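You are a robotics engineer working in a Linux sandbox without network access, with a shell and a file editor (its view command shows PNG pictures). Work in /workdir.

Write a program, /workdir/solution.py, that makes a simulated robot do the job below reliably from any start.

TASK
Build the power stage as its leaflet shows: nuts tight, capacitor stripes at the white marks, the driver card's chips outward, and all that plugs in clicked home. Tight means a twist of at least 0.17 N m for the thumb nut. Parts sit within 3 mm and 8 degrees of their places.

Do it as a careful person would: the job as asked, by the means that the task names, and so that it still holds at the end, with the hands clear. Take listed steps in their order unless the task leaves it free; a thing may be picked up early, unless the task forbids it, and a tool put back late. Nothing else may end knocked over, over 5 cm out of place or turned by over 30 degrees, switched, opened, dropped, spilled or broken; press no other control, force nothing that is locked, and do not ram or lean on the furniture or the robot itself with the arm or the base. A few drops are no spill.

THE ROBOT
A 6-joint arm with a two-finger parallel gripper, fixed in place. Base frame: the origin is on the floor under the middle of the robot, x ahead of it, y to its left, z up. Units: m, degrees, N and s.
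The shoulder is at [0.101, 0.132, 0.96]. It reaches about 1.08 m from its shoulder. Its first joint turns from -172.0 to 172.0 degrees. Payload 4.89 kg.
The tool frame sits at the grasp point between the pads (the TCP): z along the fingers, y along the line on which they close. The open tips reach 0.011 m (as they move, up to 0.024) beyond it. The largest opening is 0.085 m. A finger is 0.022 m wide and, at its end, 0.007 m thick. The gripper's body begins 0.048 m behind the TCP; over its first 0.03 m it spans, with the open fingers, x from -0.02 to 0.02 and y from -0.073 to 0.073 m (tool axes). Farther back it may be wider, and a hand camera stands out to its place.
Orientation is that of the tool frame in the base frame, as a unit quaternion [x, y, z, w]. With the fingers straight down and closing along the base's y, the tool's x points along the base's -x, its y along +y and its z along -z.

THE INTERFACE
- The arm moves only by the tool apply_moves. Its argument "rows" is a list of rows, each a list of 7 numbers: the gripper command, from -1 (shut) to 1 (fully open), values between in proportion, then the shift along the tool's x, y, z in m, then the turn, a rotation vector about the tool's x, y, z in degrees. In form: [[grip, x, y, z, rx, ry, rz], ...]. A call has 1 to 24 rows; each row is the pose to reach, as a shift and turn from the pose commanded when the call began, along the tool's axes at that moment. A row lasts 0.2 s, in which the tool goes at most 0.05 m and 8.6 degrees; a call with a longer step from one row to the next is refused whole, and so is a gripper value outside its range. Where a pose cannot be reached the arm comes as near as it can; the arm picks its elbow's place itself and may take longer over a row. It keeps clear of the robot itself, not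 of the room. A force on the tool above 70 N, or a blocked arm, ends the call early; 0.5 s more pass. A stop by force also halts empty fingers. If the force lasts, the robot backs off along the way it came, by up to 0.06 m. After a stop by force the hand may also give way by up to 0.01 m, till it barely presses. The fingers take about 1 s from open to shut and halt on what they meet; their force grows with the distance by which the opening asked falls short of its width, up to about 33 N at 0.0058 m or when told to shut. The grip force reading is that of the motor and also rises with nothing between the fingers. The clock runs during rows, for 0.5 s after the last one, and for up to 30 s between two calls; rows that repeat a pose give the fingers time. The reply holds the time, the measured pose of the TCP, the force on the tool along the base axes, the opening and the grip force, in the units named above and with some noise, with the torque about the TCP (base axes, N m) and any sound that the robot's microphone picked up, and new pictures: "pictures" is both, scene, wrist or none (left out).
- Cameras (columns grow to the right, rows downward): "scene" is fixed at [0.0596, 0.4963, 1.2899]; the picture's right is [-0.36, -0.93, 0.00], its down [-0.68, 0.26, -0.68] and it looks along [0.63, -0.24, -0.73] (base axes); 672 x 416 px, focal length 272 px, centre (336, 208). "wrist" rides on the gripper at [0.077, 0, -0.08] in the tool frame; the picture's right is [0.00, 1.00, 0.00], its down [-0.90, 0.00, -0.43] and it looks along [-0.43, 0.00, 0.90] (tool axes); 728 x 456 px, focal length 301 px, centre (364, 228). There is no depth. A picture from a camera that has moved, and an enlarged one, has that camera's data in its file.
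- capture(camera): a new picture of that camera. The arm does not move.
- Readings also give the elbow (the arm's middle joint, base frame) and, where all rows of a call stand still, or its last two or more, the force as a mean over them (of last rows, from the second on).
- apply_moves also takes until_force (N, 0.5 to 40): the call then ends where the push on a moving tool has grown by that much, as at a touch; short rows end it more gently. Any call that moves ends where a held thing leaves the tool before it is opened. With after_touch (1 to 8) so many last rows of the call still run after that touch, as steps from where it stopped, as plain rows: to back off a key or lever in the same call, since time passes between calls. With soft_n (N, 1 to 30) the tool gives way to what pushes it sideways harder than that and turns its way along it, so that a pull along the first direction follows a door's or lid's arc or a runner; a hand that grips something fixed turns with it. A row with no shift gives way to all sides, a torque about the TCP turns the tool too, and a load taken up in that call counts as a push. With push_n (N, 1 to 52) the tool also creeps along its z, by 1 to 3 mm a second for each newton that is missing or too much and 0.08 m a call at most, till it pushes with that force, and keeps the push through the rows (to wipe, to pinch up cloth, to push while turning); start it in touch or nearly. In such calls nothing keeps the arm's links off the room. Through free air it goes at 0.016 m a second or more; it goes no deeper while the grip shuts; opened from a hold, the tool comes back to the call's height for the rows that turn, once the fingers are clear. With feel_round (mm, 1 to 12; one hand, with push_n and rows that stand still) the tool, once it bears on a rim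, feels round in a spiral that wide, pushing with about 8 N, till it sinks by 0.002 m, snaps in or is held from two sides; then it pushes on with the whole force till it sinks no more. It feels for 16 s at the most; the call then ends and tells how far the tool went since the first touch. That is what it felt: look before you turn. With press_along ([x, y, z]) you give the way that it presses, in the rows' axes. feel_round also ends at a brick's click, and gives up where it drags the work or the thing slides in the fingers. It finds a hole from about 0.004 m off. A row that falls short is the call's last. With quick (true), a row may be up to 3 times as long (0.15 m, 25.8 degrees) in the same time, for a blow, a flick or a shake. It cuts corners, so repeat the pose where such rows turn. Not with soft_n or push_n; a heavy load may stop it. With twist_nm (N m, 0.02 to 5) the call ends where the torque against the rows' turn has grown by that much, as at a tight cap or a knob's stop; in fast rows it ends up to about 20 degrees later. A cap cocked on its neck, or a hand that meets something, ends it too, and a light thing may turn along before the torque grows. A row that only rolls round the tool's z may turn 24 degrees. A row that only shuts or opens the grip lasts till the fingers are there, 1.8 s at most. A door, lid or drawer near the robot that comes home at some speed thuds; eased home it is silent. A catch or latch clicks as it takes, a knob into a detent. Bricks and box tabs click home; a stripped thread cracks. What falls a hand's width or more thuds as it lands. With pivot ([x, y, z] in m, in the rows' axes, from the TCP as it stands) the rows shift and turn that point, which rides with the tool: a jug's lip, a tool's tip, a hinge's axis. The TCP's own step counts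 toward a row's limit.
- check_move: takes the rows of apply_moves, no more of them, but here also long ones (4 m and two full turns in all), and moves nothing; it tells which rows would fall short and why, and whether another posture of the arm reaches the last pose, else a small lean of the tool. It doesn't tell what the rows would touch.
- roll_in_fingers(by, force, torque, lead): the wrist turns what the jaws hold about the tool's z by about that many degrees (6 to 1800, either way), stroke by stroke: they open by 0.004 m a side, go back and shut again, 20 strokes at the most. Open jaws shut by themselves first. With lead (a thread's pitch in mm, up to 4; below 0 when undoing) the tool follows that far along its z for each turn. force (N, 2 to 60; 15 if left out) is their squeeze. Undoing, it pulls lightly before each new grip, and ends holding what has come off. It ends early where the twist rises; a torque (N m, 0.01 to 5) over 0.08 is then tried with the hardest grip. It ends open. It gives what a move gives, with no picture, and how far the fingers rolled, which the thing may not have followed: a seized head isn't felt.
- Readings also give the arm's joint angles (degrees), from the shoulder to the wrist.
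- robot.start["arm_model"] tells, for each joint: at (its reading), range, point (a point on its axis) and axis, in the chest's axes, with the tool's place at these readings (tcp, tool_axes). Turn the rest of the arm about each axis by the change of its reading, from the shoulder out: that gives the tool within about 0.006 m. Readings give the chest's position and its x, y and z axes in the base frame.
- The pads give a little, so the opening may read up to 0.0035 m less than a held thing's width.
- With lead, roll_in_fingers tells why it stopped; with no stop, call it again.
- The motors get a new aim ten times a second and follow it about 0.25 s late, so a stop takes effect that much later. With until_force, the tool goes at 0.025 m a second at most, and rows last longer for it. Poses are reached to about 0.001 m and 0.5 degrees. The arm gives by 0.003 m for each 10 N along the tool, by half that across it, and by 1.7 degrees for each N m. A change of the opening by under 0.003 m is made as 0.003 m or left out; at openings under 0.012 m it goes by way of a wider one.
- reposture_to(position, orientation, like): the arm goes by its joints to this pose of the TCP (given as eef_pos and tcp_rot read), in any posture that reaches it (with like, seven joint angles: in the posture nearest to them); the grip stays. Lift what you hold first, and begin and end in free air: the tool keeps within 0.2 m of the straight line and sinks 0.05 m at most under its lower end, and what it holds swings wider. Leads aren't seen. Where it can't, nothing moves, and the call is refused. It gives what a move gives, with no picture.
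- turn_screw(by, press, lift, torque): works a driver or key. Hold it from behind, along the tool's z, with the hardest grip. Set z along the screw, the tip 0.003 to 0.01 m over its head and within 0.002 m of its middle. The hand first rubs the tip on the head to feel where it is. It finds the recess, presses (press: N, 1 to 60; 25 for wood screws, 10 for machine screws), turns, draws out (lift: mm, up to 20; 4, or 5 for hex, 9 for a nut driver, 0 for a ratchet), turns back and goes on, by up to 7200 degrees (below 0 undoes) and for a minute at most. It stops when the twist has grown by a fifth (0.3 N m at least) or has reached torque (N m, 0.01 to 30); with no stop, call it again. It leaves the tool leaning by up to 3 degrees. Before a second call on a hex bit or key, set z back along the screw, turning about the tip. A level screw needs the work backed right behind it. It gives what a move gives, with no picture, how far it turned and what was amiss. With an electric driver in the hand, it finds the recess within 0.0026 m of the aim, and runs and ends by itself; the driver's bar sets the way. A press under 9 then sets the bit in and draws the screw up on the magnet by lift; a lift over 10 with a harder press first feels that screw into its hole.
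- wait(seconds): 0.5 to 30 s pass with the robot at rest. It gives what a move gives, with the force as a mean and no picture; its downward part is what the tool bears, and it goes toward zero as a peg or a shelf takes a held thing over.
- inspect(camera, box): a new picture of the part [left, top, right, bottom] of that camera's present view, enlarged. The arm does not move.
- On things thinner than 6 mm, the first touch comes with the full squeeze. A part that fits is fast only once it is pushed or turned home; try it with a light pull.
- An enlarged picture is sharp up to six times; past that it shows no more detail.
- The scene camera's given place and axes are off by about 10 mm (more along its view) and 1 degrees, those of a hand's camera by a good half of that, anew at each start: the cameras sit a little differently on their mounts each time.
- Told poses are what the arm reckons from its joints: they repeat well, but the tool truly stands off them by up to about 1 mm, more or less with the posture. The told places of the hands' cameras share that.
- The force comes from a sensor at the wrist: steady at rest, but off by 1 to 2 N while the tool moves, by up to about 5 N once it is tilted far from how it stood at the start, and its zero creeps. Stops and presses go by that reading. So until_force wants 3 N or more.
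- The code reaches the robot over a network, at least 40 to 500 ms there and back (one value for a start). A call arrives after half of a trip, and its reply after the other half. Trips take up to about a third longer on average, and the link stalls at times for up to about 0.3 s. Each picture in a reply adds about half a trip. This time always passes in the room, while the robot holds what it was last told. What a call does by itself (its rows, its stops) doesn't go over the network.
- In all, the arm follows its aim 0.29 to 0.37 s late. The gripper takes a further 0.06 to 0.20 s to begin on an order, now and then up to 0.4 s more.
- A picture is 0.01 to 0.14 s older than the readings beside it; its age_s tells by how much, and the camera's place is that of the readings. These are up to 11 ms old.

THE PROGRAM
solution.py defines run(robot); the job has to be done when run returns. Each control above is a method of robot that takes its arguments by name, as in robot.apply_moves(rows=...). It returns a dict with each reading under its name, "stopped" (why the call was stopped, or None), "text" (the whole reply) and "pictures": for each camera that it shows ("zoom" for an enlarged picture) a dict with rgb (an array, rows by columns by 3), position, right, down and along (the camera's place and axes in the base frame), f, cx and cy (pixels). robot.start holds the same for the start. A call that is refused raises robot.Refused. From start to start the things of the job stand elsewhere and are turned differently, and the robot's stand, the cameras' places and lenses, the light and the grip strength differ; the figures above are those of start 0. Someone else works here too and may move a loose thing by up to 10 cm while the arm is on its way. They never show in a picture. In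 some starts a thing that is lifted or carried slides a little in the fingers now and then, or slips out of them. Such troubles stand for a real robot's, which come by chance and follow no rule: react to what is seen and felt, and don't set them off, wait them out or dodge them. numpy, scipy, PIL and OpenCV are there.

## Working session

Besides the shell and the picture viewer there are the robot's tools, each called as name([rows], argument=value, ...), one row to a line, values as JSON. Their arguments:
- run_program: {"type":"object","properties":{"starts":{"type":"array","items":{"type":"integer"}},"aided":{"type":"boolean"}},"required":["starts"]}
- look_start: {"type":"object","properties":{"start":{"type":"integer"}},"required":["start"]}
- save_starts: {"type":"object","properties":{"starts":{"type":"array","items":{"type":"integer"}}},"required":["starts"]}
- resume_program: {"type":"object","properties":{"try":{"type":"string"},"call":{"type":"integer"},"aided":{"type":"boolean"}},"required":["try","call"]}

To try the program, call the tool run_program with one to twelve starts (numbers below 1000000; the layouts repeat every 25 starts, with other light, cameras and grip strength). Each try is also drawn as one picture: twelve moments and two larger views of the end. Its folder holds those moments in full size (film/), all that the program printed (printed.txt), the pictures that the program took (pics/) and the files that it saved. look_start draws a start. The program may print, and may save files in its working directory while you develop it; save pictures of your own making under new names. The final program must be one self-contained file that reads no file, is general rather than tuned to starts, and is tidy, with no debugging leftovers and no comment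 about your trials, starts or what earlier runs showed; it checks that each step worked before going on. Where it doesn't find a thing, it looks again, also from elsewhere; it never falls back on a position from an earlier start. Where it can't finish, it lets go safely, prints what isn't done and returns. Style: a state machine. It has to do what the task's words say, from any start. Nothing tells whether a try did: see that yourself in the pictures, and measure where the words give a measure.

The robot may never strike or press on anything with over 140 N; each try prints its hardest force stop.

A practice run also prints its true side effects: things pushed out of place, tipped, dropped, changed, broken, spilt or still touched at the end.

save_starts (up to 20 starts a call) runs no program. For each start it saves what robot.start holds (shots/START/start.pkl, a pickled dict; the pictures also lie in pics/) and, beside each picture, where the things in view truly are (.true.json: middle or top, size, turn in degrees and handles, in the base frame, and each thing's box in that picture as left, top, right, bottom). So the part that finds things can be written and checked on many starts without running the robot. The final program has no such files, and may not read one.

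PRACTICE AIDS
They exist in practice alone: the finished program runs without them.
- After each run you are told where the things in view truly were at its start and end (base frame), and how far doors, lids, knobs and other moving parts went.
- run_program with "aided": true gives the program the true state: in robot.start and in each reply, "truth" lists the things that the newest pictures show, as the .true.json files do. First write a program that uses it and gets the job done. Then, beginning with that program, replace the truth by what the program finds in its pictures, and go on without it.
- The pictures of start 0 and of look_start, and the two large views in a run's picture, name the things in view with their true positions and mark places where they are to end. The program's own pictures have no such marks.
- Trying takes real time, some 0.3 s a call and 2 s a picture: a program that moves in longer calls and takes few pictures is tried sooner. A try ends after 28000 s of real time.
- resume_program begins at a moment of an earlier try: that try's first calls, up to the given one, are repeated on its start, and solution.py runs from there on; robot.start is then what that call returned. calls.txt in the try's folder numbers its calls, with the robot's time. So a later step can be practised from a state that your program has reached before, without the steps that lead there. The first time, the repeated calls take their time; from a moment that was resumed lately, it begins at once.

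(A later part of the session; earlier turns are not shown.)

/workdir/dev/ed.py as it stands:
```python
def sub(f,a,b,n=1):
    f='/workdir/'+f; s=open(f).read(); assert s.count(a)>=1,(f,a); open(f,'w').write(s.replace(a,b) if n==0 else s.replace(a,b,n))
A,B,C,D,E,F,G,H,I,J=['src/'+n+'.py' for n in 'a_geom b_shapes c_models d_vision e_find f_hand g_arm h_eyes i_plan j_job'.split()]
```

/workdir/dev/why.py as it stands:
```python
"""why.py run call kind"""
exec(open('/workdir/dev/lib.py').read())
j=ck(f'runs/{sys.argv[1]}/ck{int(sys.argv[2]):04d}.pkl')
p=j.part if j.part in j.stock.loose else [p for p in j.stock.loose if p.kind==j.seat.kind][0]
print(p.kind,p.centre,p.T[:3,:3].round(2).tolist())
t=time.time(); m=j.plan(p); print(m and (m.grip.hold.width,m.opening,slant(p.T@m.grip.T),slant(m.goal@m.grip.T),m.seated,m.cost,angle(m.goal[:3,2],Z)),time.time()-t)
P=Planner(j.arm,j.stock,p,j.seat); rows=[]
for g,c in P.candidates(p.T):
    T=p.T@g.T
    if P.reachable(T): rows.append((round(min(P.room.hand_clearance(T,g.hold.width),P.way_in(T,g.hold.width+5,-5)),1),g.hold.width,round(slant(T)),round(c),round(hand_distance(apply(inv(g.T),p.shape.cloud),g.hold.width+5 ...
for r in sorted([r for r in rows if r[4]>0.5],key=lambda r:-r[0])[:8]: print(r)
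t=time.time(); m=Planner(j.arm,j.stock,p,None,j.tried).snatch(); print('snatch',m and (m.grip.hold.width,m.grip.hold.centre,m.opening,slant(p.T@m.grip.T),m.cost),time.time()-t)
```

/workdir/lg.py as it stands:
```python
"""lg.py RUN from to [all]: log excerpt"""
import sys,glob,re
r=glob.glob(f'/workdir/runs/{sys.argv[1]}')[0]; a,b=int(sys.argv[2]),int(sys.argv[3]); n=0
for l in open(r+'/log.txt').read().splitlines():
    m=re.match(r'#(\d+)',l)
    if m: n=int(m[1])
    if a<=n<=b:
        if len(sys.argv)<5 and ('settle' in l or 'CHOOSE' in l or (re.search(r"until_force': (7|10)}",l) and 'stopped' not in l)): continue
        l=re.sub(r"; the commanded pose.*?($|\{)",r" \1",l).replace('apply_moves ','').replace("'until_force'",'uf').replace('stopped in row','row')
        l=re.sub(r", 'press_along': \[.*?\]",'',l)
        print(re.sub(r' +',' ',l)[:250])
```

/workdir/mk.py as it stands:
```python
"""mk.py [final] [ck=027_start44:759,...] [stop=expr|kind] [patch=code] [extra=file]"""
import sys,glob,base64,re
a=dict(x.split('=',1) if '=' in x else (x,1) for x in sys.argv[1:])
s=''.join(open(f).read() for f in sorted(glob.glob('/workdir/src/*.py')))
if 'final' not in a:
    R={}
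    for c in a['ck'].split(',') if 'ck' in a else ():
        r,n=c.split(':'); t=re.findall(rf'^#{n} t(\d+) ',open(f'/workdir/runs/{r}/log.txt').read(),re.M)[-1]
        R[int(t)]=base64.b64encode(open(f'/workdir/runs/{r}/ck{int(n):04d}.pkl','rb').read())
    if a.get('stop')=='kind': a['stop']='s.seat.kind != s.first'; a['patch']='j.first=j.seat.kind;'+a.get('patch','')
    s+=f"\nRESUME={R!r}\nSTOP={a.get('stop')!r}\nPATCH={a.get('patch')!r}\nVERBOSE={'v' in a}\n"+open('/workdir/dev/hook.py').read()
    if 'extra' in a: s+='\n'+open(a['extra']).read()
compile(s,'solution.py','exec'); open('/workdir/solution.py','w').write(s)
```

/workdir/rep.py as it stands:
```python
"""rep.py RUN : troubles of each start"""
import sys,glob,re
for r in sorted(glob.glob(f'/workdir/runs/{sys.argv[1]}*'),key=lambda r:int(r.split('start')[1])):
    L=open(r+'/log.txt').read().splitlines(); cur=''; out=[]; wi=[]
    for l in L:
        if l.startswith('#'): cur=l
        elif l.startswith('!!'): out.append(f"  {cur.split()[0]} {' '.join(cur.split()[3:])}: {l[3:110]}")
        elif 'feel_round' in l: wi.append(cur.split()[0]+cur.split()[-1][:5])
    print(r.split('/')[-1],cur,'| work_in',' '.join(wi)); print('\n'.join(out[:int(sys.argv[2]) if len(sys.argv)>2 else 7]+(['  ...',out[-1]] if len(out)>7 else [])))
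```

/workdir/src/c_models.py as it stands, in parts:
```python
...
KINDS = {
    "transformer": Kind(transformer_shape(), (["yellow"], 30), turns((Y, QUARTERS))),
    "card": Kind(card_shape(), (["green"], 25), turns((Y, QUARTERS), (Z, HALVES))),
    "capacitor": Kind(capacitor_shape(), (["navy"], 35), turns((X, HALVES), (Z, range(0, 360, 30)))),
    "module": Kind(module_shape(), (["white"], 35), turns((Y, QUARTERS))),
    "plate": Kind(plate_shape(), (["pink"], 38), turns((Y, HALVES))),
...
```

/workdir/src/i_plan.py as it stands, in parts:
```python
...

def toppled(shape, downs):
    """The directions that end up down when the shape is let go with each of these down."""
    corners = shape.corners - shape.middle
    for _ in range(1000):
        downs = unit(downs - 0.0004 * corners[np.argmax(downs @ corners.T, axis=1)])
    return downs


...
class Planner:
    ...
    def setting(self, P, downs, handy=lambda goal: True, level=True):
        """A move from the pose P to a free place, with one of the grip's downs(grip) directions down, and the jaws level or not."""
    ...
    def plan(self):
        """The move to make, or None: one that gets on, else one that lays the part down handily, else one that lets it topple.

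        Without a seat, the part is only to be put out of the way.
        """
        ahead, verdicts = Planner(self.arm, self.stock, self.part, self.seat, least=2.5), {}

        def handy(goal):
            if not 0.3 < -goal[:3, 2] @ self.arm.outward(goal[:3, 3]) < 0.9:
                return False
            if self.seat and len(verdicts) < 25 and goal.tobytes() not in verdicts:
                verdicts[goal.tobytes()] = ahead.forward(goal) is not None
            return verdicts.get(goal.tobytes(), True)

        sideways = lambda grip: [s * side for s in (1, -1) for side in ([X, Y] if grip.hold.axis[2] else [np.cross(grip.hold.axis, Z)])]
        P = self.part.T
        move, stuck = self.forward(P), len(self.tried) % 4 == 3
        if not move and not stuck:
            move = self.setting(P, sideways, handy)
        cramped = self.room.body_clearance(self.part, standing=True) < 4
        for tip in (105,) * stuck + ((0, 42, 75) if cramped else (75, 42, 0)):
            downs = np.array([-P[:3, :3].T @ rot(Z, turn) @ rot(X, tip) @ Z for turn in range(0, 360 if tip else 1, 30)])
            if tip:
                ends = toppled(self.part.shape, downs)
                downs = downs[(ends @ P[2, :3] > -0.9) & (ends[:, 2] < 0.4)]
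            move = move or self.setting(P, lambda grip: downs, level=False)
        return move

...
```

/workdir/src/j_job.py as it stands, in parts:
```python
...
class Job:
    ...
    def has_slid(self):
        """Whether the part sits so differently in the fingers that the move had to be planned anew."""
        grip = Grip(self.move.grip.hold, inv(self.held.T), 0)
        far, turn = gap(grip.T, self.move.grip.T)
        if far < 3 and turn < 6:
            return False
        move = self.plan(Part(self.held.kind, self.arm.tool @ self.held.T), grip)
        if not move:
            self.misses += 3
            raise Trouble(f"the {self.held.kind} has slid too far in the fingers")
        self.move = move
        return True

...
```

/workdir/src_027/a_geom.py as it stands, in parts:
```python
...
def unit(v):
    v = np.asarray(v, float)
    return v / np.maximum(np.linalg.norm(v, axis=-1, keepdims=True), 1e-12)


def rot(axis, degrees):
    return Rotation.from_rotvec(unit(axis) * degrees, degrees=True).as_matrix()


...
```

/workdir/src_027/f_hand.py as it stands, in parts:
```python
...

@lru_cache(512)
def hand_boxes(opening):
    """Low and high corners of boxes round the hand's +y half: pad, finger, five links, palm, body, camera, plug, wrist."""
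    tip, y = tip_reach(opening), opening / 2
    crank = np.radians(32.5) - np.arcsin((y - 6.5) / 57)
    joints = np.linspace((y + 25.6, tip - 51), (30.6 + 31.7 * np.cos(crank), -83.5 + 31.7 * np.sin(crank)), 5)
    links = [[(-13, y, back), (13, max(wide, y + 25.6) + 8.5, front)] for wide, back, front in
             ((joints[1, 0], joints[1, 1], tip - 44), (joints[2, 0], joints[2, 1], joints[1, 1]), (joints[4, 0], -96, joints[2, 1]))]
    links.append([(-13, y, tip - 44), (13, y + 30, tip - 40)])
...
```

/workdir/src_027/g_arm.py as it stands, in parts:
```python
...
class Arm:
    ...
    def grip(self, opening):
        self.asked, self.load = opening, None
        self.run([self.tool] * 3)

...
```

```bash
cd /workdir && python3 - <<'E'
exec(open('/workdir/dev/ed.py').read())
sub(I,'''def toppled(shape, downs):
    """The directions that end up down when the shape is let go with each of these down."""
    corners = shape.corners - shape.middle
    for _ in range(1000):
        downs = unit(downs - 0.0004 * corners[np.argmax(downs @ corners.T, axis=1)])
    return downs
''','''@lru_cache(512)
def toppled(kind, *down):
    """The direction of a part that ends up down when it is let go with this one down."""
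    corners = KINDS[kind].shape.corners - KINDS[kind].shape.middle
    for _ in range(1000):
        down = unit(down - 0.0004 * corners[np.argmax(corners @ down)])
    return down
''')
sub(I,'''        sideways = lambda grip: [s * side for s in (1, -1) for side in ([X, Y] if grip.hold.axis[2] else [np.cross(grip.hold.axis, Z)])]
        P = self.part.T
''','''        def sideways(grip):
            downs = [s * side for s in (1, -1) for side in ([X, Y] if grip.hold.axis[2] else [np.cross(grip.hold.axis, Z)])]
            return [down for down in downs if toppled(kind, *down)[2] < 0.4]

        def tipping(tip):
            downs = [-P[:3, :3].T @ rot(Z, turn) @ rot(X, tip) @ Z for turn in range(0, 360, 30)]
            return [down for down in downs if toppled(kind, *down)[2] < 0.4 and toppled(kind, *down) @ P[2, :3] > -0.9]

        kind, P = self.part.kind, self.part.T
''')
sub(I,'''            downs = np.array([-P[:3, :3].T @ rot(Z, turn) @ rot(X, tip) @ Z for turn in range(0, 360 if tip else 1, 30)])
            if tip:
                ends = toppled(self.part.shape, downs)
                downs = downs[(ends @ P[2, :3] > -0.9) & (ends[:, 2] < 0.4)]
            move = move or self.setting(P, lambda grip: downs, level=False)
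''','''            if not move:
                downs = tipping(tip) if tip else [-P[2, :3]]
                move = self.setting(P, lambda grip: downs, level=False)
''')
E
time python3 dev/t_rand.py "(2,3,4)" "range(20)" all | grep "(1[0-9][0-9])\|FAIL\|LOOP\|^[0-9]* [0-9]*$"
```

```text
2 1 module [-329. -101.   14.] (135) w34 45>45 c171 (135) w62 45>0 c78 (92) w62 42>50 c89 (0) w33 0>0 c0 t3
2 4 module [-276.  -76.   14.] (135) w62 45>0 c87 (92) w62 42>50 c84 (0) w33 0>0 c0 t2
2 5 module [-236. -111.   14.] (135) w62 45>0 c90 (92) w62 42>50 c87 (0) w33 0>0 c0 t2
2 8 module [-224.  -75.   14.] (135) FAIL
2 14 module [-173. -106.   23.] (140) w33 20>20 c26 (140) w34 10>65 c72 (0) w33 0>0 c0 t1
3 0 module [-479. -126.    4.] (135) w62 45>0 c77 (92) w62 42>50 c64 (0) w33 0>0 c0 t1
3 2 module [-287. -163.   14.] (135) w62 45>0 c64 (92) w62 42>50 c64 (0) w33 0>0 c0 t1
3 3 module [-246. -118.   14.] (135) w34 45>45 c161 (135) w62 45>0 c64 (92) w62 42>50 c64 (0) w33 0>0 c0 t3
3 5 module [-306. -104.   14.] (135) w62 45>0 c63 (92) w62 42>50 c73 (0) w33 0>0 c0 t1
3 13 module [-264.  -53.   23.] (140) w34 10>65 c73 (0) w33 0>0 c0 t1
3 17 module [-281.  -64.   14.] (135) w62 45>0 c67 (92) w62 42>50 c64 (0) w33 0>0 c0 t2
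4 2 nut [-133. -100.   21.] (180) w11 50>40 c75 (78) w24 28>50 c59 t28
4 5 nut [   3. -107.   21.] (180) w11 50>40 c81 (78) w24 18>60 c58 t23
4 18 nut [ 31. -15.  27.] (78) FAIL
4 19 nut [ -56. -100.   21.] (180) w11 50>40 c78 (78) w24 28>50 c60 t22
56 60
real	1m26.997s
user	2m30.297s
sys	0m1.265s
```

```bash
cd /workdir && python3 mk.py extra=dev/x_drop.py
```

```text
(no output)
```

run_program(starts=[38,39,40,41,53,57,59,62])

```text
start 38: the program ran to its end; ended at 2735 s after 932 calls; force stops 0; side effects: none; picture: runs/044_start38/film.png
truly, at the start (base frame, m): pink insulator plate middle [0.436, 0.832, 0.759], turned -45.0 degrees; white switching module middle [0.332, 0.697, 0.769], turned -68.0 degrees; pink insulator plate middle [0.383, 0.885, 0.759], turned -45.0 degrees; white switching module middle [0.202, 0.807, 0.769], turned 162.0 degrees; small square fan middle [0.247, 0.925, 0.752], turned 173.0 degrees; thumb nut middle [0.329, 0.598, 0.756], turned -158.0 degrees; thumb nut middle [0.405, 0.64, 0.76], turned -118.0 degrees; thumb nut middle [0.443, 0.556, 0.77], turned -45.0 degrees; thumb nut middle [0.506, 0.543, 0.76], turned 129.0 degrees; red bus bar middle [0.592, 0.443, 0.766], turned -45.0 degrees; blue bus bar middle [0.56, 0.412, 0.766], turned -45.0 degrees; striped capacitor middle [0.684, 0.345, 0.768], turned 95.0 degrees; striped capacitor middle [0.769, 0.331, 0.768], turned -135.0 degrees; striped capacitor middle [0.864, 0.374, 0.768], turned 149.0 degrees; main transformer middle [0.783, 0.431, 0.772], turned -158.0 degrees; orange start relay middle [0.855, 0.233, 0.756], turned 176.0 degrees
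truly, at the end (base frame, m): pink insulator plate middle [0.567, 0.644, 0.797], turned 135.0 degrees; white switching module middle [0.568, 0.645, 0.817], turned 135.0 degrees; pink insulator plate middle [0.525, 0.687, 0.797], turned 135.0 degrees; white switching module middle [0.525, 0.687, 0.817], turned 136.0 degrees; thumb nut middle [0.553, 0.716, 0.823], turned 132.0 degrees; thumb nut middle [0.539, 0.617, 0.823], turned 133.0 degrees; thumb nut middle [0.595, 0.673, 0.823], turned -32.0 degrees; thumb nut middle [0.496, 0.659, 0.823], turned 155.0 degrees; red bus bar middle [0.576, 0.653, 0.835], turned -45.0 degrees; blue bus bar middle [0.559, 0.637, 0.835], turned -45.0 degrees; striped capacitor middle [0.684, 0.596, 0.793], turned -37.0 degrees; striped capacitor middle [0.616, 0.528, 0.793], turned -45.0 degrees; striped capacitor middle [0.65, 0.562, 0.793], turned -43.0 degrees; main transformer middle [0.733, 0.545, 0.796], turned -45.0 degrees; orange start relay middle [0.693, 0.505, 0.783], turned -45.0 degrees; green driver card middle [0.658, 0.47, 0.794], turned -45.0 degrees
The power stage is built.

start 39: the program ran to its end; ended at 2124 s after 764 calls; force stops 0; side effects: none; picture: runs/044_start39/film.png
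truly, at the start (base frame, m): pink insulator plate middle [0.401, 0.656, 0.759], turned -45.0 degrees; white switching module middle [0.298, 0.546, 0.769], turned -41.0 degrees; pink insulator plate middle [0.348, 0.709, 0.759], turned -45.0 degrees; white switching module middle [0.208, 0.619, 0.769], turned -137.0 degrees; small square fan middle [0.326, 0.781, 0.78], turned 27.0 degrees; thumb nut middle [0.269, 0.46, 0.76], turned -92.0 degrees; thumb nut middle [0.354, 0.4, 0.76], turned -131.0 degrees; thumb nut middle [0.432, 0.403, 0.76], turned 18.0 degrees; thumb nut middle [0.444, 0.329, 0.76], turned 5.0 degrees; red bus bar middle [0.556, 0.267, 0.766], turned -45.0 degrees; blue bus bar middle [0.525, 0.235, 0.766], turned -45.0 degrees; striped capacitor middle [0.638, 0.157, 0.775], turned -95.0 degrees; striped capacitor middle [0.705, 0.11, 0.768], turned 160.0 degrees; striped capacitor middle [0.74, 0.04, 0.768], turned 89.0 degrees; main transformer middle [0.755, 0.26, 0.772], turned 162.0 degrees; orange start relay middle [0.771, 0.089, 0.761], turned 160.0 degrees
truly, at the end (base frame, m): pink insulator plate middle [0.532, 0.468, 0.797], turned -45.0 degrees; white switching module middle [0.532, 0.468, 0.817], turned 135.0 degrees; pink insulator plate middle [0.488, 0.511, 0.797], turned 135.0 degrees; white switching module middle [0.488, 0.511, 0.817], turned 135.0 degrees; small square fan middle [0.447, 0.553, 0.786], turned -45.0 degrees; thumb nut middle [0.517, 0.539, 0.823], turned 60.0 degrees; thumb nut middle [0.503, 0.44, 0.823], turned 17.0 degrees; thumb nut middle [0.56, 0.497, 0.823], turned 83.0 degrees; thumb nut middle [0.473, 0.713, 0.755], turned -15.0 degrees; red bus bar middle [0.54, 0.477, 0.835], turned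 135.0 degrees; blue bus bar middle [0.523, 0.46, 0.835], turned 135.0 degrees; striped capacitor middle [0.648, 0.42, 0.793], turned -44.0 degrees; striped capacitor middle [0.614, 0.386, 0.793], turned -45.0 degrees; striped capacitor middle [0.58, 0.352, 0.793], turned -45.0 degrees; main transformer middle [0.697, 0.368, 0.796], turned -45.0 degrees; orange start relay middle [0.658, 0.328, 0.783], turned -45.0 degrees
The power stage is built.

start 40: the program ran to its end; ended at 2711 s after 1006 calls; force stops 0; side effects: ps trafo on the floor; picture: runs/044_start40/film.png
truly, at the start (base frame, m): pink insulator plate middle [0.507, 0.691, 0.759], turned -45.0 degrees; white switching module middle [0.383, 0.52, 0.769], turned 20.0 degrees; pink insulator plate middle [0.454, 0.744, 0.759], turned -45.0 degrees; white switching module middle [0.355, 0.631, 0.769], turned -51.0 degrees; small square fan middle [0.348, 0.716, 0.78], turned -37.0 degrees; thumb nut middle [0.444, 0.558, 0.76], turned 174.0 degrees; thumb nut middle [0.479, 0.45, 0.77], turned -45.0 degrees; thumb nut middle [0.514, 0.415, 0.77], turned -45.0 degrees; thumb nut middle [0.553, 0.394, 0.76], turned 61.0 degrees; red bus bar middle [0.663, 0.302, 0.766], turned -45.0 degrees; blue bus bar middle [0.631, 0.27, 0.766], turned -45.0 degrees; striped capacitor middle [0.682, 0.134, 0.758], turned -125.0 degrees; striped capacitor middle [0.835, 0.207, 0.768], turned 137.0 degrees; striped capacitor middle [0.919, 0.236, 0.768], turned -40.0 degrees; main transformer middle [0.773, 0.057, 0.766], turned -47.0 degrees; orange start relay middle [1.01, 0.272, 0.761], turned -35.0 degrees
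truly, at the end (base frame, m): pink insulator plate middle [0.595, 0.546, 0.797], turned 135.0 degrees; white switching module middle [0.638, 0.503, 0.817], turned 135.0 degrees; pink insulator plate middle [0.638, 0.503, 0.797], turned -45.0 degrees; white switching module middle [0.595, 0.546, 0.817], turned -45.0 degrees; small square fan middle [0.553, 0.589, 0.786], turned -45.0 degrees; thumb nut middle [0.567, 0.518, 0.823], turned 83.0 degrees; thumb nut middle [0.624, 0.574, 0.823], turned 10.0 degrees; thumb nut middle [0.666, 0.532, 0.823], turned -165.0 degrees; thumb nut middle [0.609, 0.475, 0.823], turned 108.0 degrees; red bus bar middle [0.646, 0.512, 0.835], turned 135.0 degrees; blue bus bar middle [0.629, 0.495, 0.835], turned 135.0 degrees; striped capacitor middle [0.686, 0.387, 0.793], turned -46.0 degrees; striped capacitor middle [0.72, 0.421, 0.793], turned -45.0 degrees; striped capacitor middle [0.754, 0.454, 0.793], turned -45.0 degrees; orange start relay middle [0.764, 0.363, 0.783], turned 135.0 degrees; green driver card middle [0.728, 0.328, 0.794], turned -45.0 degrees
The power stage is built.

start 41: the program ran to its end; ended at 2722 s after 991 calls; force stops 0; side effects: none; picture: runs/044_start41/film.png
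truly, at the start (base frame, m): pink insulator plate middle [0.542, 0.655, 0.759], turned -45.0 degrees; white switching module middle [0.462, 0.549, 0.769], turned -31.0 degrees; pink insulator plate middle [0.489, 0.709, 0.759], turned -45.0 degrees; white switching module middle [0.368, 0.55, 0.769], turned -58.0 degrees; small square fan middle [0.31, 0.597, 0.78], turned 158.0 degrees; thumb nut middle [0.435, 0.462, 0.76], turned -28.0 degrees; thumb nut middle [0.548, 0.442, 0.76], turned 33.0 degrees; thumb nut middle [0.549, 0.38, 0.77], turned -45.0 degrees; thumb nut middle [0.54, 0.325, 0.757], turned -93.0 degrees; red bus bar middle [0.645, 0.297, 0.76], turned -48.0 degrees; blue bus bar middle [0.666, 0.235, 0.766], turned -45.0 degrees; striped capacitor middle [0.786, 0.189, 0.768], turned 72.0 degrees; striped capacitor middle [0.934, 0.153, 0.768], turned -162.0 degrees; striped capacitor middle [0.865, 0.008, 0.767], turned 42.0 degrees; main transformer middle [0.861, 0.217, 0.778], turned -33.0 degrees; orange start relay middle [0.874, 0.069, 0.761], turned -112.0 degrees
truly, at the end (base frame, m): pink insulator plate middle [0.631, 0.51, 0.797], turned -45.0 degrees; white switching module middle [0.674, 0.468, 0.817], turned 135.0 degrees; pink insulator plate middle [0.674, 0.468, 0.797], turned -45.0 degrees; white switching module middle [0.631, 0.511, 0.817], turned 135.0 degrees; small square fan middle [0.589, 0.553, 0.786], turned 135.0 degrees; thumb nut middle [0.768, 0.602, 0.76], turned 71.0 degrees; thumb nut middle [0.659, 0.539, 0.823], turned 104.0 degrees; thumb nut middle [0.702, 0.496, 0.823], turned -41.0 degrees; thumb nut middle [0.645, 0.44, 0.823], turned -123.0 degrees; red bus bar middle [0.682, 0.477, 0.835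], turned 135.0 degrees; blue bus bar middle [0.665, 0.46, 0.835], turned -46.0 degrees; striped capacitor middle [0.722, 0.351, 0.793], turned -37.0 degrees; striped capacitor middle [0.79, 0.419, 0.793], turned -45.0 degrees; striped capacitor middle [0.756, 0.385, 0.793], turned -46.0 degrees; main transformer middle [0.839, 0.368, 0.796], turned 135.0 degrees; green driver card middle [0.764, 0.293, 0.794], turned -45.0 degrees
The power stage is built.

start 53: the program ran to its end; ended at 2489 s after 832 calls; force stops 0; side effects: none; picture: runs/044_start53/film.png
truly, at the start (base frame, m): pink insulator plate middle [0.472, 0.797, 0.759], turned -45.0 degrees; white switching module middle [0.369, 0.687, 0.769], turned -41.0 degrees; pink insulator plate middle [0.419, 0.85, 0.759], turned -45.0 degrees; white switching module middle [0.269, 0.725, 0.769], turned -2.0 degrees; small square fan middle [0.295, 0.841, 0.78], turned -133.0 degrees; thumb nut middle [0.408, 0.6, 0.76], turned -94.0 degrees; thumb nut middle [0.443, 0.556, 0.77], turned -45.0 degrees; thumb nut middle [0.479, 0.521, 0.77], turned -45.0 degrees; thumb nut middle [0.515, 0.446, 0.76], turned -28.0 degrees; red bus bar middle [0.627, 0.408, 0.766], turned -45.0 degrees; blue bus bar middle [0.595, 0.376, 0.766], turned -45.0 degrees; striped capacitor middle [0.688, 0.294, 0.768], turned -16.0 degrees; striped capacitor middle [0.827, 0.212, 0.768], turned 86.0 degrees; striped capacitor middle [0.898, 0.264, 0.768], turned 124.0 degrees; main transformer middle [0.799, 0.409, 0.772], turned 139.0 degrees; orange start relay middle [0.957, 0.27, 0.756], turned 125.0 degrees
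truly, at the end (base frame, m): pink insulator plate middle [0.603, 0.61, 0.797], turned -46.0 degrees; white switching module middle [0.561, 0.652, 0.817], turned -45.0 degrees; pink insulator plate middle [0.56, 0.652, 0.797], turned 135.0 degrees; white switching module middle [0.603, 0.609, 0.817], turned 135.0 degrees; small square fan middle [0.518, 0.695, 0.786], turned 135.0 degrees; thumb nut middle [0.532, 0.624, 0.823], turned 147.0 degrees; thumb nut middle [0.589, 0.68, 0.823], turned 151.0 degrees; thumb nut middle [0.631, 0.638, 0.823], turned 156.0 degrees; thumb nut middle [0.574, 0.581, 0.823], turned 69.0 degrees; red bus bar middle [0.611, 0.618, 0.835], turned 135.0 degrees; blue bus bar middle [0.594, 0.601, 0.835], turned -45.0 degrees; striped capacitor middle [0.685, 0.527, 0.793], turned -46.0 degrees; striped capacitor middle [0.719, 0.561, 0.793], turned -44.0 degrees; striped capacitor middle [0.651, 0.493, 0.793], turned -45.0 degrees; main transformer middle [0.768, 0.509, 0.796], turned -45.0 degrees; green driver card middle [0.693, 0.434, 0.794], turned -45.0 degrees
The power stage is built.

start 57: the program ran to its end; ended at 2575 s after 976 calls; force stops 0; side effects: none; picture: runs/044_start57/film.png
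truly, at the start (base frame, m): pink insulator plate middle [0.33, 0.797, 0.759], turned -45.0 degrees; white switching module middle [0.203, 0.665, 0.769], turned -24.0 degrees; pink insulator plate middle [0.277, 0.85, 0.759], turned -45.0 degrees; white switching module middle [0.092, 0.751, 0.769], turned 113.0 degrees; small square fan middle [0.165, 0.842, 0.78], turned -149.0 degrees; thumb nut middle [0.23, 0.569, 0.759], turned -175.0 degrees; thumb nut middle [0.302, 0.556, 0.77], turned -45.0 degrees; thumb nut middle [0.344, 0.534, 0.76], turned -70.0 degrees; thumb nut middle [0.325, 0.481, 0.76], turned 49.0 degrees; red bus bar middle [0.486, 0.408, 0.766], turned -45.0 degrees; blue bus bar middle [0.454, 0.376, 0.766], turned -45.0 degrees; striped capacitor middle [0.569, 0.329, 0.768], turned -156.0 degrees; striped capacitor middle [0.617, 0.294, 0.768], turned 141.0 degrees; striped capacitor middle [0.702, 0.224, 0.768], turned 10.0 degrees; main transformer middle [0.536, 0.222, 0.768], turned 57.0 degrees; orange start relay middle [0.769, 0.474, 0.761], turned -24.0 degrees
truly, at the end (base frame, m): pink insulator plate middle [0.461, 0.609, 0.797], turned -46.0 degrees; white switching module middle [0.461, 0.609, 0.817], turned -46.0 degrees; pink insulator plate middle [0.418, 0.653, 0.797], turned 135.0 degrees; white switching module middle [0.419, 0.652, 0.817], turned 135.0 degrees; small square fan middle [0.376, 0.694, 0.786], turned -45.0 degrees; thumb nut middle [0.39, 0.624, 0.823], turned -118.0 degrees; thumb nut middle [0.489, 0.638, 0.823], turned -50.0 degrees; thumb nut middle [0.432, 0.581, 0.823], turned -71.0 degrees; thumb nut middle [0.447, 0.68, 0.823], turned -168.0 degrees; red bus bar middle [0.469, 0.618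, 0.835], turned -45.0 degrees; blue bus bar middle [0.452, 0.601, 0.835], turned -45.0 degrees; striped capacitor middle [0.509, 0.493, 0.793], turned -45.0 degrees; striped capacitor middle [0.543, 0.527, 0.793], turned -44.0 degrees; striped capacitor middle [0.577, 0.561, 0.793], turned -46.0 degrees; main transformer middle [0.626, 0.509, 0.796], turned 135.0 degrees; orange start relay middle [0.586, 0.469, 0.783], turned -45.0 degrees
The power stage is built.

start 59: the program ran to its end; ended at 2236 s after 772 calls; force stops 0; side effects: none; picture: runs/044_start59/film.png
truly, at the start (base frame, m): pink insulator plate middle [0.868, -0.189, 0.759], turned -135.0 degrees; white switching module middle [0.758, -0.086, 0.769], turned -131.0 degrees; pink insulator plate middle [0.921, -0.136, 0.759], turned -135.0 degrees; white switching module middle [0.808, -0.037, 0.769], turned -141.0 degrees; small square fan middle [0.892, -0.03, 0.78], turned -127.0 degrees; thumb nut middle [0.663, -0.099, 0.76], turned 102.0 degrees; thumb nut middle [0.631, -0.128, 0.76], turned 13.0 degrees; thumb nut middle [0.573, -0.176, 0.76], turned -40.0 degrees; thumb nut middle [0.556, -0.231, 0.77], turned -135.0 degrees; red bus bar middle [0.479, -0.344, 0.766], turned -135.0 degrees; blue bus bar middle [0.46, -0.282, 0.757], turned 62.0 degrees; striped capacitor middle [0.363, -0.394, 0.768], turned 3.0 degrees; striped capacitor middle [0.372, -0.467, 0.768], turned -49.0 degrees; striped capacitor middle [0.306, -0.479, 0.768], turned -12.0 degrees; main transformer middle [0.488, -0.53, 0.772], turned 49.0 degrees; orange start relay middle [0.504, -0.714, 0.751], turned 57.0 degrees
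truly, at the end (base frame, m): pink insulator plate middle [0.68, -0.32, 0.797], turned 45.0 degrees; white switching module middle [0.68, -0.32, 0.817], turned 45.0 degrees; pink insulator plate middle [0.722, -0.277, 0.797], turned -135.0 degrees; white switching module middle [0.723, -0.277, 0.817], turned 45.0 degrees; small square fan middle [0.766, -0.235, 0.786], turned 45.0 degrees; thumb nut middle [0.652, -0.291, 0.823], turned 36.0 degrees; thumb nut middle [0.751, -0.306, 0.823], turned 104.0 degrees; thumb nut middle [0.709, -0.348, 0.823], turned -123.0 degrees; thumb nut middle [0.694, -0.249, 0.823], turned 38.0 degrees; red bus bar middle [0.689, -0.328, 0.835], turned 45.0 degrees; blue bus bar middle [0.672, -0.311, 0.835], turned 45.0 degrees; striped capacitor middle [0.631, -0.436, 0.793], turned -135.0 degrees; striped capacitor middle [0.597, -0.402, 0.793], turned -135.0 degrees; striped capacitor middle [0.563, -0.368, 0.793], turned -135.0 degrees; main transformer middle [0.58, -0.485, 0.796], turned 45.0 degrees; orange start relay middle [0.54, -0.446, 0.783], turned 45.0 degrees
The power stage is built.

start 62: the program ran to its end; ended at 2317 s after 858 calls; force stops 0; side effects: none; picture: runs/044_start62/film.png
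truly, at the start (base frame, m): pink insulator plate middle [0.401, 0.726, 0.759], turned -45.0 degrees; white switching module middle [0.273, 0.612, 0.769], turned -46.0 degrees; pink insulator plate middle [0.348, 0.779, 0.759], turned -45.0 degrees; white switching module middle [0.191, 0.704, 0.769], turned 35.0 degrees; small square fan middle [0.26, 0.869, 0.752], turned -112.0 degrees; thumb nut middle [0.284, 0.528, 0.76], turned 134.0 degrees; thumb nut middle [0.421, 0.485, 0.76], turned -106.0 degrees; thumb nut middle [0.452, 0.429, 0.76], turned 107.0 degrees; thumb nut middle [0.432, 0.388, 0.76], turned 115.0 degrees; red bus bar middle [0.556, 0.338, 0.766], turned -45.0 degrees; blue bus bar middle [0.525, 0.306, 0.766], turned -45.0 degrees; striped capacitor middle [0.621, 0.241, 0.768], turned -112.0 degrees; striped capacitor middle [0.664, 0.164, 0.768], turned 131.0 degrees; striped capacitor middle [0.807, 0.109, 0.762], turned 174.0 degrees; main transformer middle [0.73, 0.337, 0.772], turned -149.0 degrees; orange start relay middle [0.597, 0.154, 0.754], turned -126.0 degrees
truly, at the end (base frame, m): pink insulator plate middle [0.532, 0.54, 0.797], turned -45.0 degrees; white switching module middle [0.489, 0.581, 0.817], turned 135.0 degrees; pink insulator plate middle [0.489, 0.581, 0.797], turned -45.0 degrees; white switching module middle [0.531, 0.539, 0.817], turned 135.0 degrees; small square fan middle [0.447, 0.624, 0.786], turned -45.0 degrees; thumb nut middle [0.517, 0.61, 0.823], turned -180.0 degrees; thumb nut middle [0.461, 0.553, 0.823], turned 130.0 degrees; thumb nut middle [0.56, 0.567, 0.823], turned -149.0 degrees; thumb nut middle [0.503, 0.511, 0.823], turned 158.0 degrees; red bus bar middle [0.54, 0.548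, 0.835], turned -45.0 degrees; blue bus bar middle [0.523, 0.531, 0.835], turned -45.0 degrees; striped capacitor middle [0.58, 0.422, 0.793], turned -41.0 degrees; striped capacitor middle [0.614, 0.456, 0.793], turned -44.0 degrees; striped capacitor middle [0.648, 0.49, 0.793], turned -45.0 degrees; main transformer middle [0.697, 0.439, 0.796], turned 135.0 degrees; orange start relay middle [0.657, 0.399, 0.783], turned 135.0 degrees
The power stage is built.
```

```bash
cd /workdir; python3 rep.py 044 60 | grep -v "dropped on purpose" | cut -c1-150 | awk '{k=$0; sub(/#[0-9]+/,"",k); if(k!=p) print; p=k}' | grep -v "DROP" ; grep -c DROP runs/044*/log.txt
```

```text
044_start38 #931 t2731 FINISH fan | work_in 
  #406 capacitor: SET_DOWN: the capacitor did not meet the board where it should
  #536 capacitor: The capacitor does not show where it should.
  #542 capacitor: GRASP: the fingers met something beside the capacitor
  #632 capacitor: ALIGN: the capacitor does not show in the fingers as it should
  #642 capacitor: GIVE UP capacitor
  #931 fan: The power stage is built.
  ...
  #931 fan: The power stage is built.
044_start39 #763 t2121 FINISH fan | work_in #681trans
  #270 nut: LOCATE: no way to take the nut
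  #334 nut: GIVE UP nut
  #598 transformer: SET_DOWN: the part slipped in the fingers
  #763 fan: The power stage is built.
  ...
  #763 fan: The power stage is built.
044_start40 #1005 t2708 FINISH fan | work_in #680relay
  #750 transformer: LOCATE: no place to look from
  #870 transformer: GIVE UP transformer
  #1005 fan: The power stage is built.
  ...
  #1005 fan: The power stage is built.
044_start41 #990 t2718 FINISH fan | work_in #865relay
  #76 plate: GRASP: the fingers did not close on the plate
  #350 nut: The nut is not where it was.
  #418 nut: LOCATE: no place to look from
  #464 nut: GIVE UP nut
  #794 relay: GRASP: the fingers did not close on the relay
  #802 relay: The relay is not where it was.
  #929 card: LIFT: the part slipped in the fingers
  #990 fan: The power stage is built.
  ...
  #990 fan: The power stage is built.
044_start53 #831 t2486 FINISH fan | work_in 
  #781 fan: The fan does not show where it should.
  #831 fan: The power stage is built.
  ...
  #831 fan: The power stage is built.
044_start57 #975 t2572 FINISH fan | work_in #331nut
  #73 plate: GRASP: the fingers did not close on the plate
  #459 blue bar: The blue bar is not where it was.
  #571 capacitor: The capacitor does not show where it should.
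  #573 capacitor: The capacitor is not where it was.
  #846 fan: SET_DOWN: the part slipped in the fingers
  #857 fan: GRASP: the fingers did not close on the fan
  #975 fan: The power stage is built.
  ...
  #975 fan: The power stage is built.
044_start59 #771 t2233 FINISH fan | work_in 
  #771 fan: The power stage is built.
  ...
  #771 fan: The power stage is built.
044_start62 #857 t2314 FINISH fan | work_in 
  #297 red bar: The red bar is not where it was.
  #613 capacitor: ALIGN: the part slipped in the fingers
  #857 fan: The power stage is built.
  ...
  #857 fan: The power stage is built.
runs/044_start38/log.txt:9
runs/044_start39/log.txt:7
runs/044_start40/log.txt:7
runs/044_start41/log.txt:10
runs/044_start53/log.txt:9
runs/044_start57/log.txt:12
runs/044_start59/log.txt:9
runs/044_start62/log.txt:10
```

```bash
cd /workdir && python3 lg.py 044_start38 500 645 | cut -c1-190 | grep -v "offset\|^ transformer"
```

```text
#500 t1768 SEARCH capacitor
 card [310. 61. 25.] 6; capacitor [ 248. -130. 17.] 89; fan [-467. -30. 3.] 92; relay [452. -87. 5.] 100; capacitor [-634. -199. 26.] 171; transformer [257. 2. 21.] 94; capacitor [333. 14. 1
#504 t1774 LOCATE capacitor
 capacitor [333.67 14.23 18.48] tilt 90.1 e0.88 c2.68 -> w35 o49 1>0 cost 17 goal [349.43 -58.83 17.5 ]
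#508 t1790 GRASP capacitor
 seen capacitor #511 ok d[-1.07 0.35 -0.06] r0.0 e0.79 c2.05 a1.37
 w34.0 held [ 0. 0. -0.] r[0. 0. 0.] at [332.6 14.58 18.41]
#515 t1811 LIFT capacitor
#516 t1813 SET_DOWN capacitor
 #517 {} p[333.13 -71.6 66.92] F[-0.28 -0.99 8.3 ] w34.0 
 sight #518 moved [ 0.78 -0.27 0.02] r[-0.01 0.18 -0.1 ] e0.58
 #519 {uf: 6} p[333.63 -71.39 66.72] F[1.77 0.5 0.6 ] w33.7 row 2: F was asked 
 #520 {uf: 4} p[332.92 -72.1 66.82] F[1.13 0.71 1.2 ] w33.7 row 3: F was asked 
 #521 {uf: 6} p[333.06 -71.67 66.72] F[1.06 0.21 1.5 ] w33.7 row 5: F was asked 
 #522 {uf: 7} p[333.06 -71.96 66.72] F[1.34 0.21 2. ] w33.7 row 5: F was asked 
!! SET_DOWN: the capacitor did not meet the board where it should
#522 t1827 RECOVER capacitor
 #524 {uf: 25} p[332.64 -72.1 85.72] F[ 0.71 -0.28 -0.5 ] w33.7 
#524 t1830 PUT_ASIDE capacitor
 #526 {uf: 4} p[329.67 -74.79 67.02] F[1.2 0.07 1.1 ] w33.7 row 15: F was asked 
 let go at [347.62 -64.57 51.97] r[-51.51 -90.67 90.51]
#528 t1840 SEARCH capacitor
 card [310. 61. 26.] 7; capacitor [ 248. -130. 17.] 89; fan [-467. -30. 3.] 92; relay [452. -87. 5.] 101; capacitor [-634. -199. 26.] 171; transformer [257. 3. 22.] 94; capacitor [320. -81. 
#532 t1846 LOCATE capacitor
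 capacitor [321.1 -80.71 18.3 ] tilt 87.9 e0.60 c2.13 -> w35 o49 38>50 cost 38 goal [314.98 -74.9 0. ]
#536 t1862 GRASP capacitor
 seen capacitor #538 NO d[ 0.69 -0.11 -0.07] r0.0 e0.55 c-0.28 a0.99
!! The capacitor does not show where it should.
#538 t1868 LOCATE capacitor
 capacitor [320.65 -80.71 17.65] tilt 90.5 e0.61 c2.24 -> w35 o49 21>70 cost 48 goal [ 375.02 -120.1 0. ]
#542 t1875 GRASP capacitor
 seen capacitor #544 ok d[-0.16 -0.08 -0. ] r0.0 e0.62 c0.94 a1.27
 #546 {uf: 7} p[342.89 -83.62 50.12] F[ 0.28 -0.85 0.7 ] w49.1 row 5: F was asked 
!! GRASP: the fingers met something beside the capacitor
#546 t1889 RECOVER capacitor
 #548 {uf: 15} p[359.58 -88.84 91.72] F[ 0.14 -1.27 0.1 ] w57.2 
#548 t1893 LOCATE capacitor
 capacitor [ 248.67 -129.76 17.59] tilt 89.2 e0.85 c2.50 -> w35 o49 29>60 cost 39 goal [ 255.09 -119.95 0. ]
#552 t1904 GRASP capacitor
 seen capacitor #554 ok d[-0.46 0.06 0.02] r0.0 e0.93 c2.67 a1.16
 w34.0 held [ 0. 0. -0.] r[0. 0. 0.] at [ 248.21 -129.7 17.61]
#558 t1920 LIFT capacitor
#559 t1922 SET_DOWN capacitor
 sight #561 moved [-0.17 0.37 -0.27] r[ 0.06 -0.27 0.05] e0.71
 #562 {uf: 6} p[ 246.32 -111.66 50.12] F[ 2.76 2.33 -2.8 ] w34.0 
 #563 {uf: 4} p[ 246.53 -112.16 44.92] F[ 2.9 2.48 -1. ] w34.0 row 7: F was asked 
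 let go at [ 255.71 -120.18 1.28] r[ 0.44 -0.02 -149.86]
#565 t1939 LOCATE capacitor
 capacitor [ 255.86 -120.24 25.33] tilt 0.2 e0.89 c2.55 -> w35 o49 0>0 cost 0 goal [72. 48. 18.]
#569 t1947 GRASP capacitor
 seen capacitor #571 ok d[-0.03 -0.45 0.02] r0.0 e0.73 c2.36 a1.11
 w34.0 held [ 0. -0. -0.] r[0. 0. 0.] at [ 255.83 -120.69 25.35]
#575 t1964 LIFT capacitor
#576 t1966 ALIGN capacitor
 sight #578 moved [0.57 0.34 0. ] r[0.07 0.05 0.02] e0.83
!! ALIGN: dropped on purpose
#583 t1980 RECOVER capacitor
 #585 {uf: 15} p[ 71.52 46.87 146.22] F[ 0.5 -0.21 0.4 ] w0.0 
#585 t1984 SEARCH capacitor
 card [310. 61. 26.] 7; fan [-467. -30. 3.] 92; relay [452. -87. 5.] 101; capacitor [-634. -199. 26.] 171; transformer [259. 5. 19.] 94; capacitor [ 341. -105. 18.] 89; capacitor [322. -25. 
#589 t1990 LOCATE capacitor
 capacitor [ 340.56 -105.5 18.03] tilt 89.2 e0.93 c2.31 -> w35 o49 29>60 cost 37 goal [ 375.1 -120.02 0. ]
#593 t2002 GRASP capacitor
 seen capacitor #595 ok d[-0.18 0.14 0.01] r0.0 e0.94 c1.71 a1.23
 w35.0 held [ 0. -0. -0.] r[0. 0. 0.] at [ 340.38 -105.36 18.04]
#599 t2017 LIFT capacitor
#600 t2019 SET_DOWN capacitor
 sight #602 moved [-0.31 0.27 -0.51] r[ 0.14 -0.29 -0.09] e0.78
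 #603 {uf: 6} p[ 366.17 -111.4 49.32] F[ 3.68 2.97 -3.3 ] w34.7 
 #604 {uf: 4} p[ 366.17 -111.54 45.22] F[ 3.68 2.26 -1.9 ] w34.7 row 6: F was asked 
 let go at [ 375. -119.81 1.62] r[ 0.24 -0.12 169.74]
#606 t2036 LOCATE capacitor
 capacitor [ 375.21 -120.07 25.9 ] tilt 0.4 e0.89 c2.59 -> w35 o49 0>0 cost 0 goal [72. 48. 18.]
#610 t2043 GRASP capacitor
 seen capacitor #612 ok d[-0.71 0.02 -0.01] r0.0 e0.83 c2.20 a1.11
 w35.0 held [ 0. -0. -0.] r[0. 0. 0.] at [ 374.5 -120.05 25.88]
#616 t2060 LIFT capacitor
#617 t2062 ALIGN capacitor
 #619 {} p[ 71.38 48.42 116.02] F[ 0. -2.12 25.1 ] w34.7 {'heard': 'snap'}
 sight #620 moved [ 2.15 0.16 -4.46] r[ 0.23 1.05 -0. ] e0.74
#620 t2069 ALIGN capacitor
 #621 {} p[72.16 50.48 97.72] F[ 0.14 -0.28 24.5 ] w34.7 
 sight #622 moved [ 2.42 0.07 25.18] r[-0.25 -0.32 0.01] e0.53
#622 t2073 ALIGN capacitor
 sight #624 moved [-2.8 0.15 21.62] r[ 0.08 0.98 -0. ] e0.57
#624 t2077 ALIGN capacitor
 sight #626 moved [ 4.31 0.14 28.56] r[-0.02 1.57 -0. ] e0.52
#626 t2081 ALIGN capacitor
 sight #628 moved [ 3.93 0.58 26.9 ] r[-0.24 0.89 0.01] e0.65
#628 t2085 ALIGN capacitor
 sight #630 moved [ 4.97 0.07 25.27] r[-0.02 1.73 -0.01] e0.66
#630 t2088 ALIGN capacitor
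 sight #632 moved [ 6.91 -0.23 24.53] r[ 0.08 1.88 -0.01] e0.94
#632 t2092 ALIGN capacitor
 sight #634 moved [0. 0. 0.] r[0. 0. 0.] e0.94
!! ALIGN: the capacitor does not show in the fingers as it should
#634 t2095 RECOVER capacitor
 #636 {uf: 25} p[ 71.52 46.73 271.02] F[ 0.99 -0.99 -1.1 ] w34.7 
#636 t2099 ALIGN capacitor
 sight #638 moved [0. 0. 0.] r[0. 0. 0.] e0.94
!! ALIGN: the capacitor does not show in the fingers as it should
#638 t2102 RECOVER capacitor
 #640 {uf: 25} p[ 71.38 46.59 271.02] F[ 0.78 -0.49 -0.4 ] w34.7 
#640 t2106 ALIGN capacitor
 sight #642 moved [0. 0. 0.] r[0. 0. 0.] e0.94
!! ALIGN: the capacitor does not show in the fingers as it should
#642 t2108 RECOVER capacitor
!! GIVE UP capacitor
 #644 {uf: 4} p[ 239.6 -104.8 30.02] F[1.13 0.28 0.9 ] w34.7 row 24: F was asked 
 let go at [ 238.69 -129.61 -168.6 ] r[-7.54 0.33 -0.03]
```

```bash
cd /workdir && python3 lg.py 044_start39 250 280 | cut -c1-330; python3 lg.py 044_start40 715 755 | cut -c1-200; python3 lg.py 044_start41 325 420 | cut -c1-20,200-420 | grep -v "^#.*SEARCH" | head -40
```

```text
#255 t861 INSERT nut
 #256 {uf: 6} p[-47.88 -22.51 106.79] F[ 2.05 0.35 -0.4 ] w24.4 row 9: F was asked 
 let go at [-45.63 -39.46 57.61] r[ 0.01 0.18 -0.23]
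#258 t866 TIGHTEN nut
 seen nut #260 ok d[0.13 0.12 0.63] r0.2 e0.98 c2.60 a1.13
 #262 roll_in_fingers {'by': 720, 'force': 25, 'torque': 0.24, 'lead': 0.7} p[-44.92 -39.06 112.09] F[-0.35 -0.49 -0.2 ] w37.7 {'fingers rolled': 720.0, 'strokes': 6}
 #264 roll_in_fingers {'by': 720, 'force': 25, 'torque': 0.24, 'lead': 0.7} p[-44.57 -39.41 109.99] F[-0.5 -0.64 -0.5 ] w37.7 {'fingers rolled': 720.0, 'strokes': 6}
 #266 roll_in_fingers {'by': 720, 'force': 25, 'torque': 0.24, 'lead': 0.7} p[-44.78 -39.91 111.29] F[ 0.64 -0.78 -0.2 ] w37.7 {'fingers rolled': 720.0, 'strokes': 6}
 #268 roll_in_fingers {'by': 720, 'force': 25, 'torque': 0.24, 'lead': 0.7} p[-44.71 -39.7 112.39] F[ 0.64 -0.35 -0.8 ] w37.2 the twist at the wrist rose to the torque asked for {'fingers rolled': 9.0, 'strokes': 2}
#269 t1053 CHECK nut
 seen nut #270 ok d[-0.01 0.5 0.27] r0.1 e0.98 c2.45 a1.20
#270 t1053 LOCATE nut
!! LOCATE: no way to take the nut
#274 t1060 RECOVER nut
 #276 {uf: 15} p[-217.44 106.64 197.89] F[-0.42 -0.42 -0.1 ] w85.3 
#276 t1076 LOCATE nut
!! LOCATE: no way to take the nut
#280 t1082 RECOVER nut
 #282 {uf: 15} p[-258.74 84.32 198.39] F[-0.99 -0.71 -0.5 ] w85.3 
#718 t2165 SEARCH transformer
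 card [311. 58. 28.] 7; fan [-403. -55. 29.] 1 ['transformer']
#722 t2172 SEARCH transformer
 card [310. 60. 26.] 7; fan [-403. -55. 29.] 1 ['transformer']
#726 t2179 SEARCH transformer
 card [310. 60. 26.] 7; fan [-403. -55. 29.] 1 ['transformer']
#730 t2187 SEARCH transformer
 card [310. 60. 26.] 7; fan [-403. -55. 29.] 1 ['transformer']
#734 t2196 SEARCH transformer
 card [310. 60. 26.] 7; fan [-403. -55. 29.] 1 ['transformer']
#738 t2202 SEARCH transformer
 card [312. 60. 24.] 5; fan [-403. -55. 29.] 1 ['transformer']
#742 t2212 SEARCH transformer
 card [312. 60. 24.] 5; fan [-403. -55. 29.] 1 ['transformer']
#746 t2218 SEARCH transformer
 card [312. 60. 24.] 5; fan [-408. -57. 26.] 2; transformer [380. 237. 25.] 99 []
#750 t2225 LOCATE transformer
!! LOCATE: no place to look from
#750 t2225 RECOVER transformer
 #752 {uf: 15} p[ -3.25 32.76 344.82] F[-0. 0.99 0.4 ] w85.2 
#752 t2231 LOCATE transformer
!! LOCATE: no place to look from
#752 t2231 RECOVER transformer
 #754 {uf: 15} p[ 13.23 28.04 386.92] F[0.42 0.71 0.4 ] w85.2 
#754 t2235 LOCATE transformer
#754 t2235 SEARCH transformer
 card [312. 60. 24.] 5; fan [-402. -54. 30.] 4 ['transformer']
 transformer [273. -5.] 28; red bar [ 56. -141. 12.] 112; nut [-45. -40
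 transformer [269. -; card [316. 59. 37.] 18; capacitor [373. -38. 11.]
#334 t1079 LOCATE nu
#338 t1094 TIGHTEN n
 seen nut #340 ok d[
 #342 roll_in_finger
 #344 roll_in_finger
 #346 roll_in_finger
 #348 roll_in_finger0, 'strokes': 2}
#349 t1290 CHECK nut
 seen nut #350 ok d[
#350 t1290 LOCATE nu
!! The nut is not wh
 transformer [269. -.] 91; fan [-393. -166. 30.] 1; nut [-189. -15. 45.
#358 t1310 LOCATE nu
!! The nut is not wh
 transformer [269. -.] 91; fan [-399. -167. 25.] 1 ['capacitor', 'nut']
 transformer [269. -.] 91; fan [-399. -167. 25.] 1 ['capacitor', 'nut']
 transformer [269. -.] 91; fan [-394. -165. 29.] 1 ['capacitor', 'nut']
 transformer [269. -.] 91; fan [-394. -165. 29.] 1; nut [-175. 7. 47.] 
#378 t1352 LOCATE nu
!! The nut is not wh
 transformer [265. -; capacitor [ 232. -117. 19.] 91; capacitor [357. -
 transformer [265. - 19.] 91; card [310. 59. 26.] 5; capacitor [363. -3
 transformer [265. - 19.] 91; card [310. 59. 26.] 5; capacitor [363. -3
 transformer [265. - 18.] 89; card [311. 61. 26.] 7; capacitor [363. -3
 transformer [265. - 18.] 89; card [311. 61. 26.] 7; capacitor [363. -3
 transformer [265. - 18.] 89; card [310. 60. 26.] 7; capacitor [363. -3
 transformer [263. - 18.] 89; card [310. 60. 26.] 7; capacitor [363. -3
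#410 t1441 LOCATE nu
!! The nut is not wh
 transformer [266. - 17.] 90; card [310. 60. 26.] 8; capacitor [361. -4
#418 t1460 LOCATE nu
!! LOCATE: no place 
#418 t1460 RECOVER n
 #420 {uf: 15} p[ 19
#420 t1467 LOCATE nu
!! LOCATE: no place 
#420 t1467 RECOVER n
 #422 {uf: 15} p[ 19
```

```bash
cd /workdir && grep -n "\-63[0-9]\. -[12][0-9][0-9]" runs/044_start38/log.txt | head -1 | cut -c1-100; grep -B3 -m1 "\-63[0-9]\. -[12][0-9][0-9]" runs/044_start38/log.txt | cut -c1-100; python3 dev/why.py 044_start39 276 | cut -c1-150;  grep -n "DROP\|thud" runs/044_start40/log.txt | cut -c1-150; grep -n "DROP" runs/044_start41/log.txt  runs/044_start39/log.txt | cut -c1-150
```

```text
216:    transformer [265.   5.  18.] 93; card [313.  61.  25.] 5; capacitor [ 250. -130.   17.] 90; 
   #257 apply_moves {'until_force': 15} p[-88.59 -69.8  160.92] F[ 4.53 -1.84 -2.1 ] w0.0  
#257 t896 CHOOSE nut
#257 t896 SEARCH nut
    transformer [265.   5.  18.] 93; card [313.  61.  25.] 5; capacitor [ 250. -130.   17.] 90; capa
nut [-259.031  131.689    5.671] [[-0.27, -0.74, -0.62], [-0.4, -0.49, 0.77], [-0.87, 0.46, -0.16]]
None 3.501124620437622
(np.float64(-3.7), 10.8, 31, 33, np.float64(2.5), None)
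(np.float64(-3.7), 10.8, 31, 33, np.float64(2.5), None)
(np.float64(-4.8), 10.8, 41, 41, np.float64(2.5), None)
(np.float64(-5.0), 10.8, 31, 39, np.float64(2.5), None)
(np.float64(-5.0), 10.8, 31, 39, np.float64(2.5), None)
(np.float64(-5.5), 10.8, 51, 51, np.float64(2.5), None)
(np.float64(-5.8), 10.8, 41, 47, np.float64(2.5), None)
(np.float64(-5.9), 10.8, 51, 57, np.float64(2.5), None)
snatch None 1.8847243785858154
30:!! DROP plate ('travel', 0.48479648874222736) [-195.   27.  112.]
161:!! DROP module ('travel', 1) [-105.   -0.  110.]
387:!! DROP capacitor ('travel', 0.47140131290975673) [173. -53. 104.]
473:!! DROP capacitor ('travel', 1) [72. -0. 77.]
610:!! DROP transformer ('travel', 0.21053422195615246) [ 368. -209.   96.]
611:   #701 apply_moves {} p[ 365.96 -227.25  100.22] F[ 0.92 -0.64  1.  ] w61.6  {'heard': 'thud, thud'}
785:!! DROP card ('settle', 1) [144. -59.  71.]
850:!! DROP fan ('settle', 1) [-165.    1.   82.]
runs/044_start41/log.txt:18:!! DROP plate ('travel', 0.6814222889896873) [-120.   13.  111.]
runs/044_start41/log.txt:170:!! DROP nut ('settle', 1) [-45.  39. 105.]
runs/044_start41/log.txt:201:!! DROP nut ('settle', 1) [-104.   40.  102.]
runs/044_start41/log.txt:265:!! DROP nut ('settle', 1) [-45. -40. 100.]
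runs/044_start41/log.txt:415:!! DROP red bar ('travel', 0.2415375377054194) [  56. -140.   81.]
runs/044_start41/log.txt:486:!! DROP blue bar ('travel', 0.5442810049897497) [  32. -118.  137.]
runs/044_start41/log.txt:529:!! DROP capacitor ('travel', 0.7454176333517241) [322. -95.  79.]
runs/044_start41/log.txt:614:!! DROP capacitor ('travel', 0.6115993431362677) [141. -34. 134.]
runs/044_start41/log.txt:739:!! DROP relay ('settle', 1) [142. -10.  58.]
runs/044_start41/log.txt:809:!! DROP card ('travel', 1) [143. -60.  78.]
runs/044_start39/log.txt:62:!! DROP module ('travel', 1) [-44.   1. 109.]
runs/044_start39/log.txt:107:!! DROP module ('settle', 1) [-106.    1.   98.]
runs/044_start39/log.txt:160:!! DROP nut ('settle', 1) [-105.   39.  104.]
runs/044_start39/log.txt:382:!! DROP capacitor ('settle', 1) [72. -0. 57.]
runs/044_start39/log.txt:439:!! DROP capacitor ('travel', 0.6974489626448065) [124. -64. 135.]
runs/044_start39/log.txt:553:!! DROP transformer ('travel', 0.5863867301620125) [265.  -2. 118.]
runs/044_start39/log.txt:632:!! DROP card ('settle', 1) [143. -59.  71.]
```

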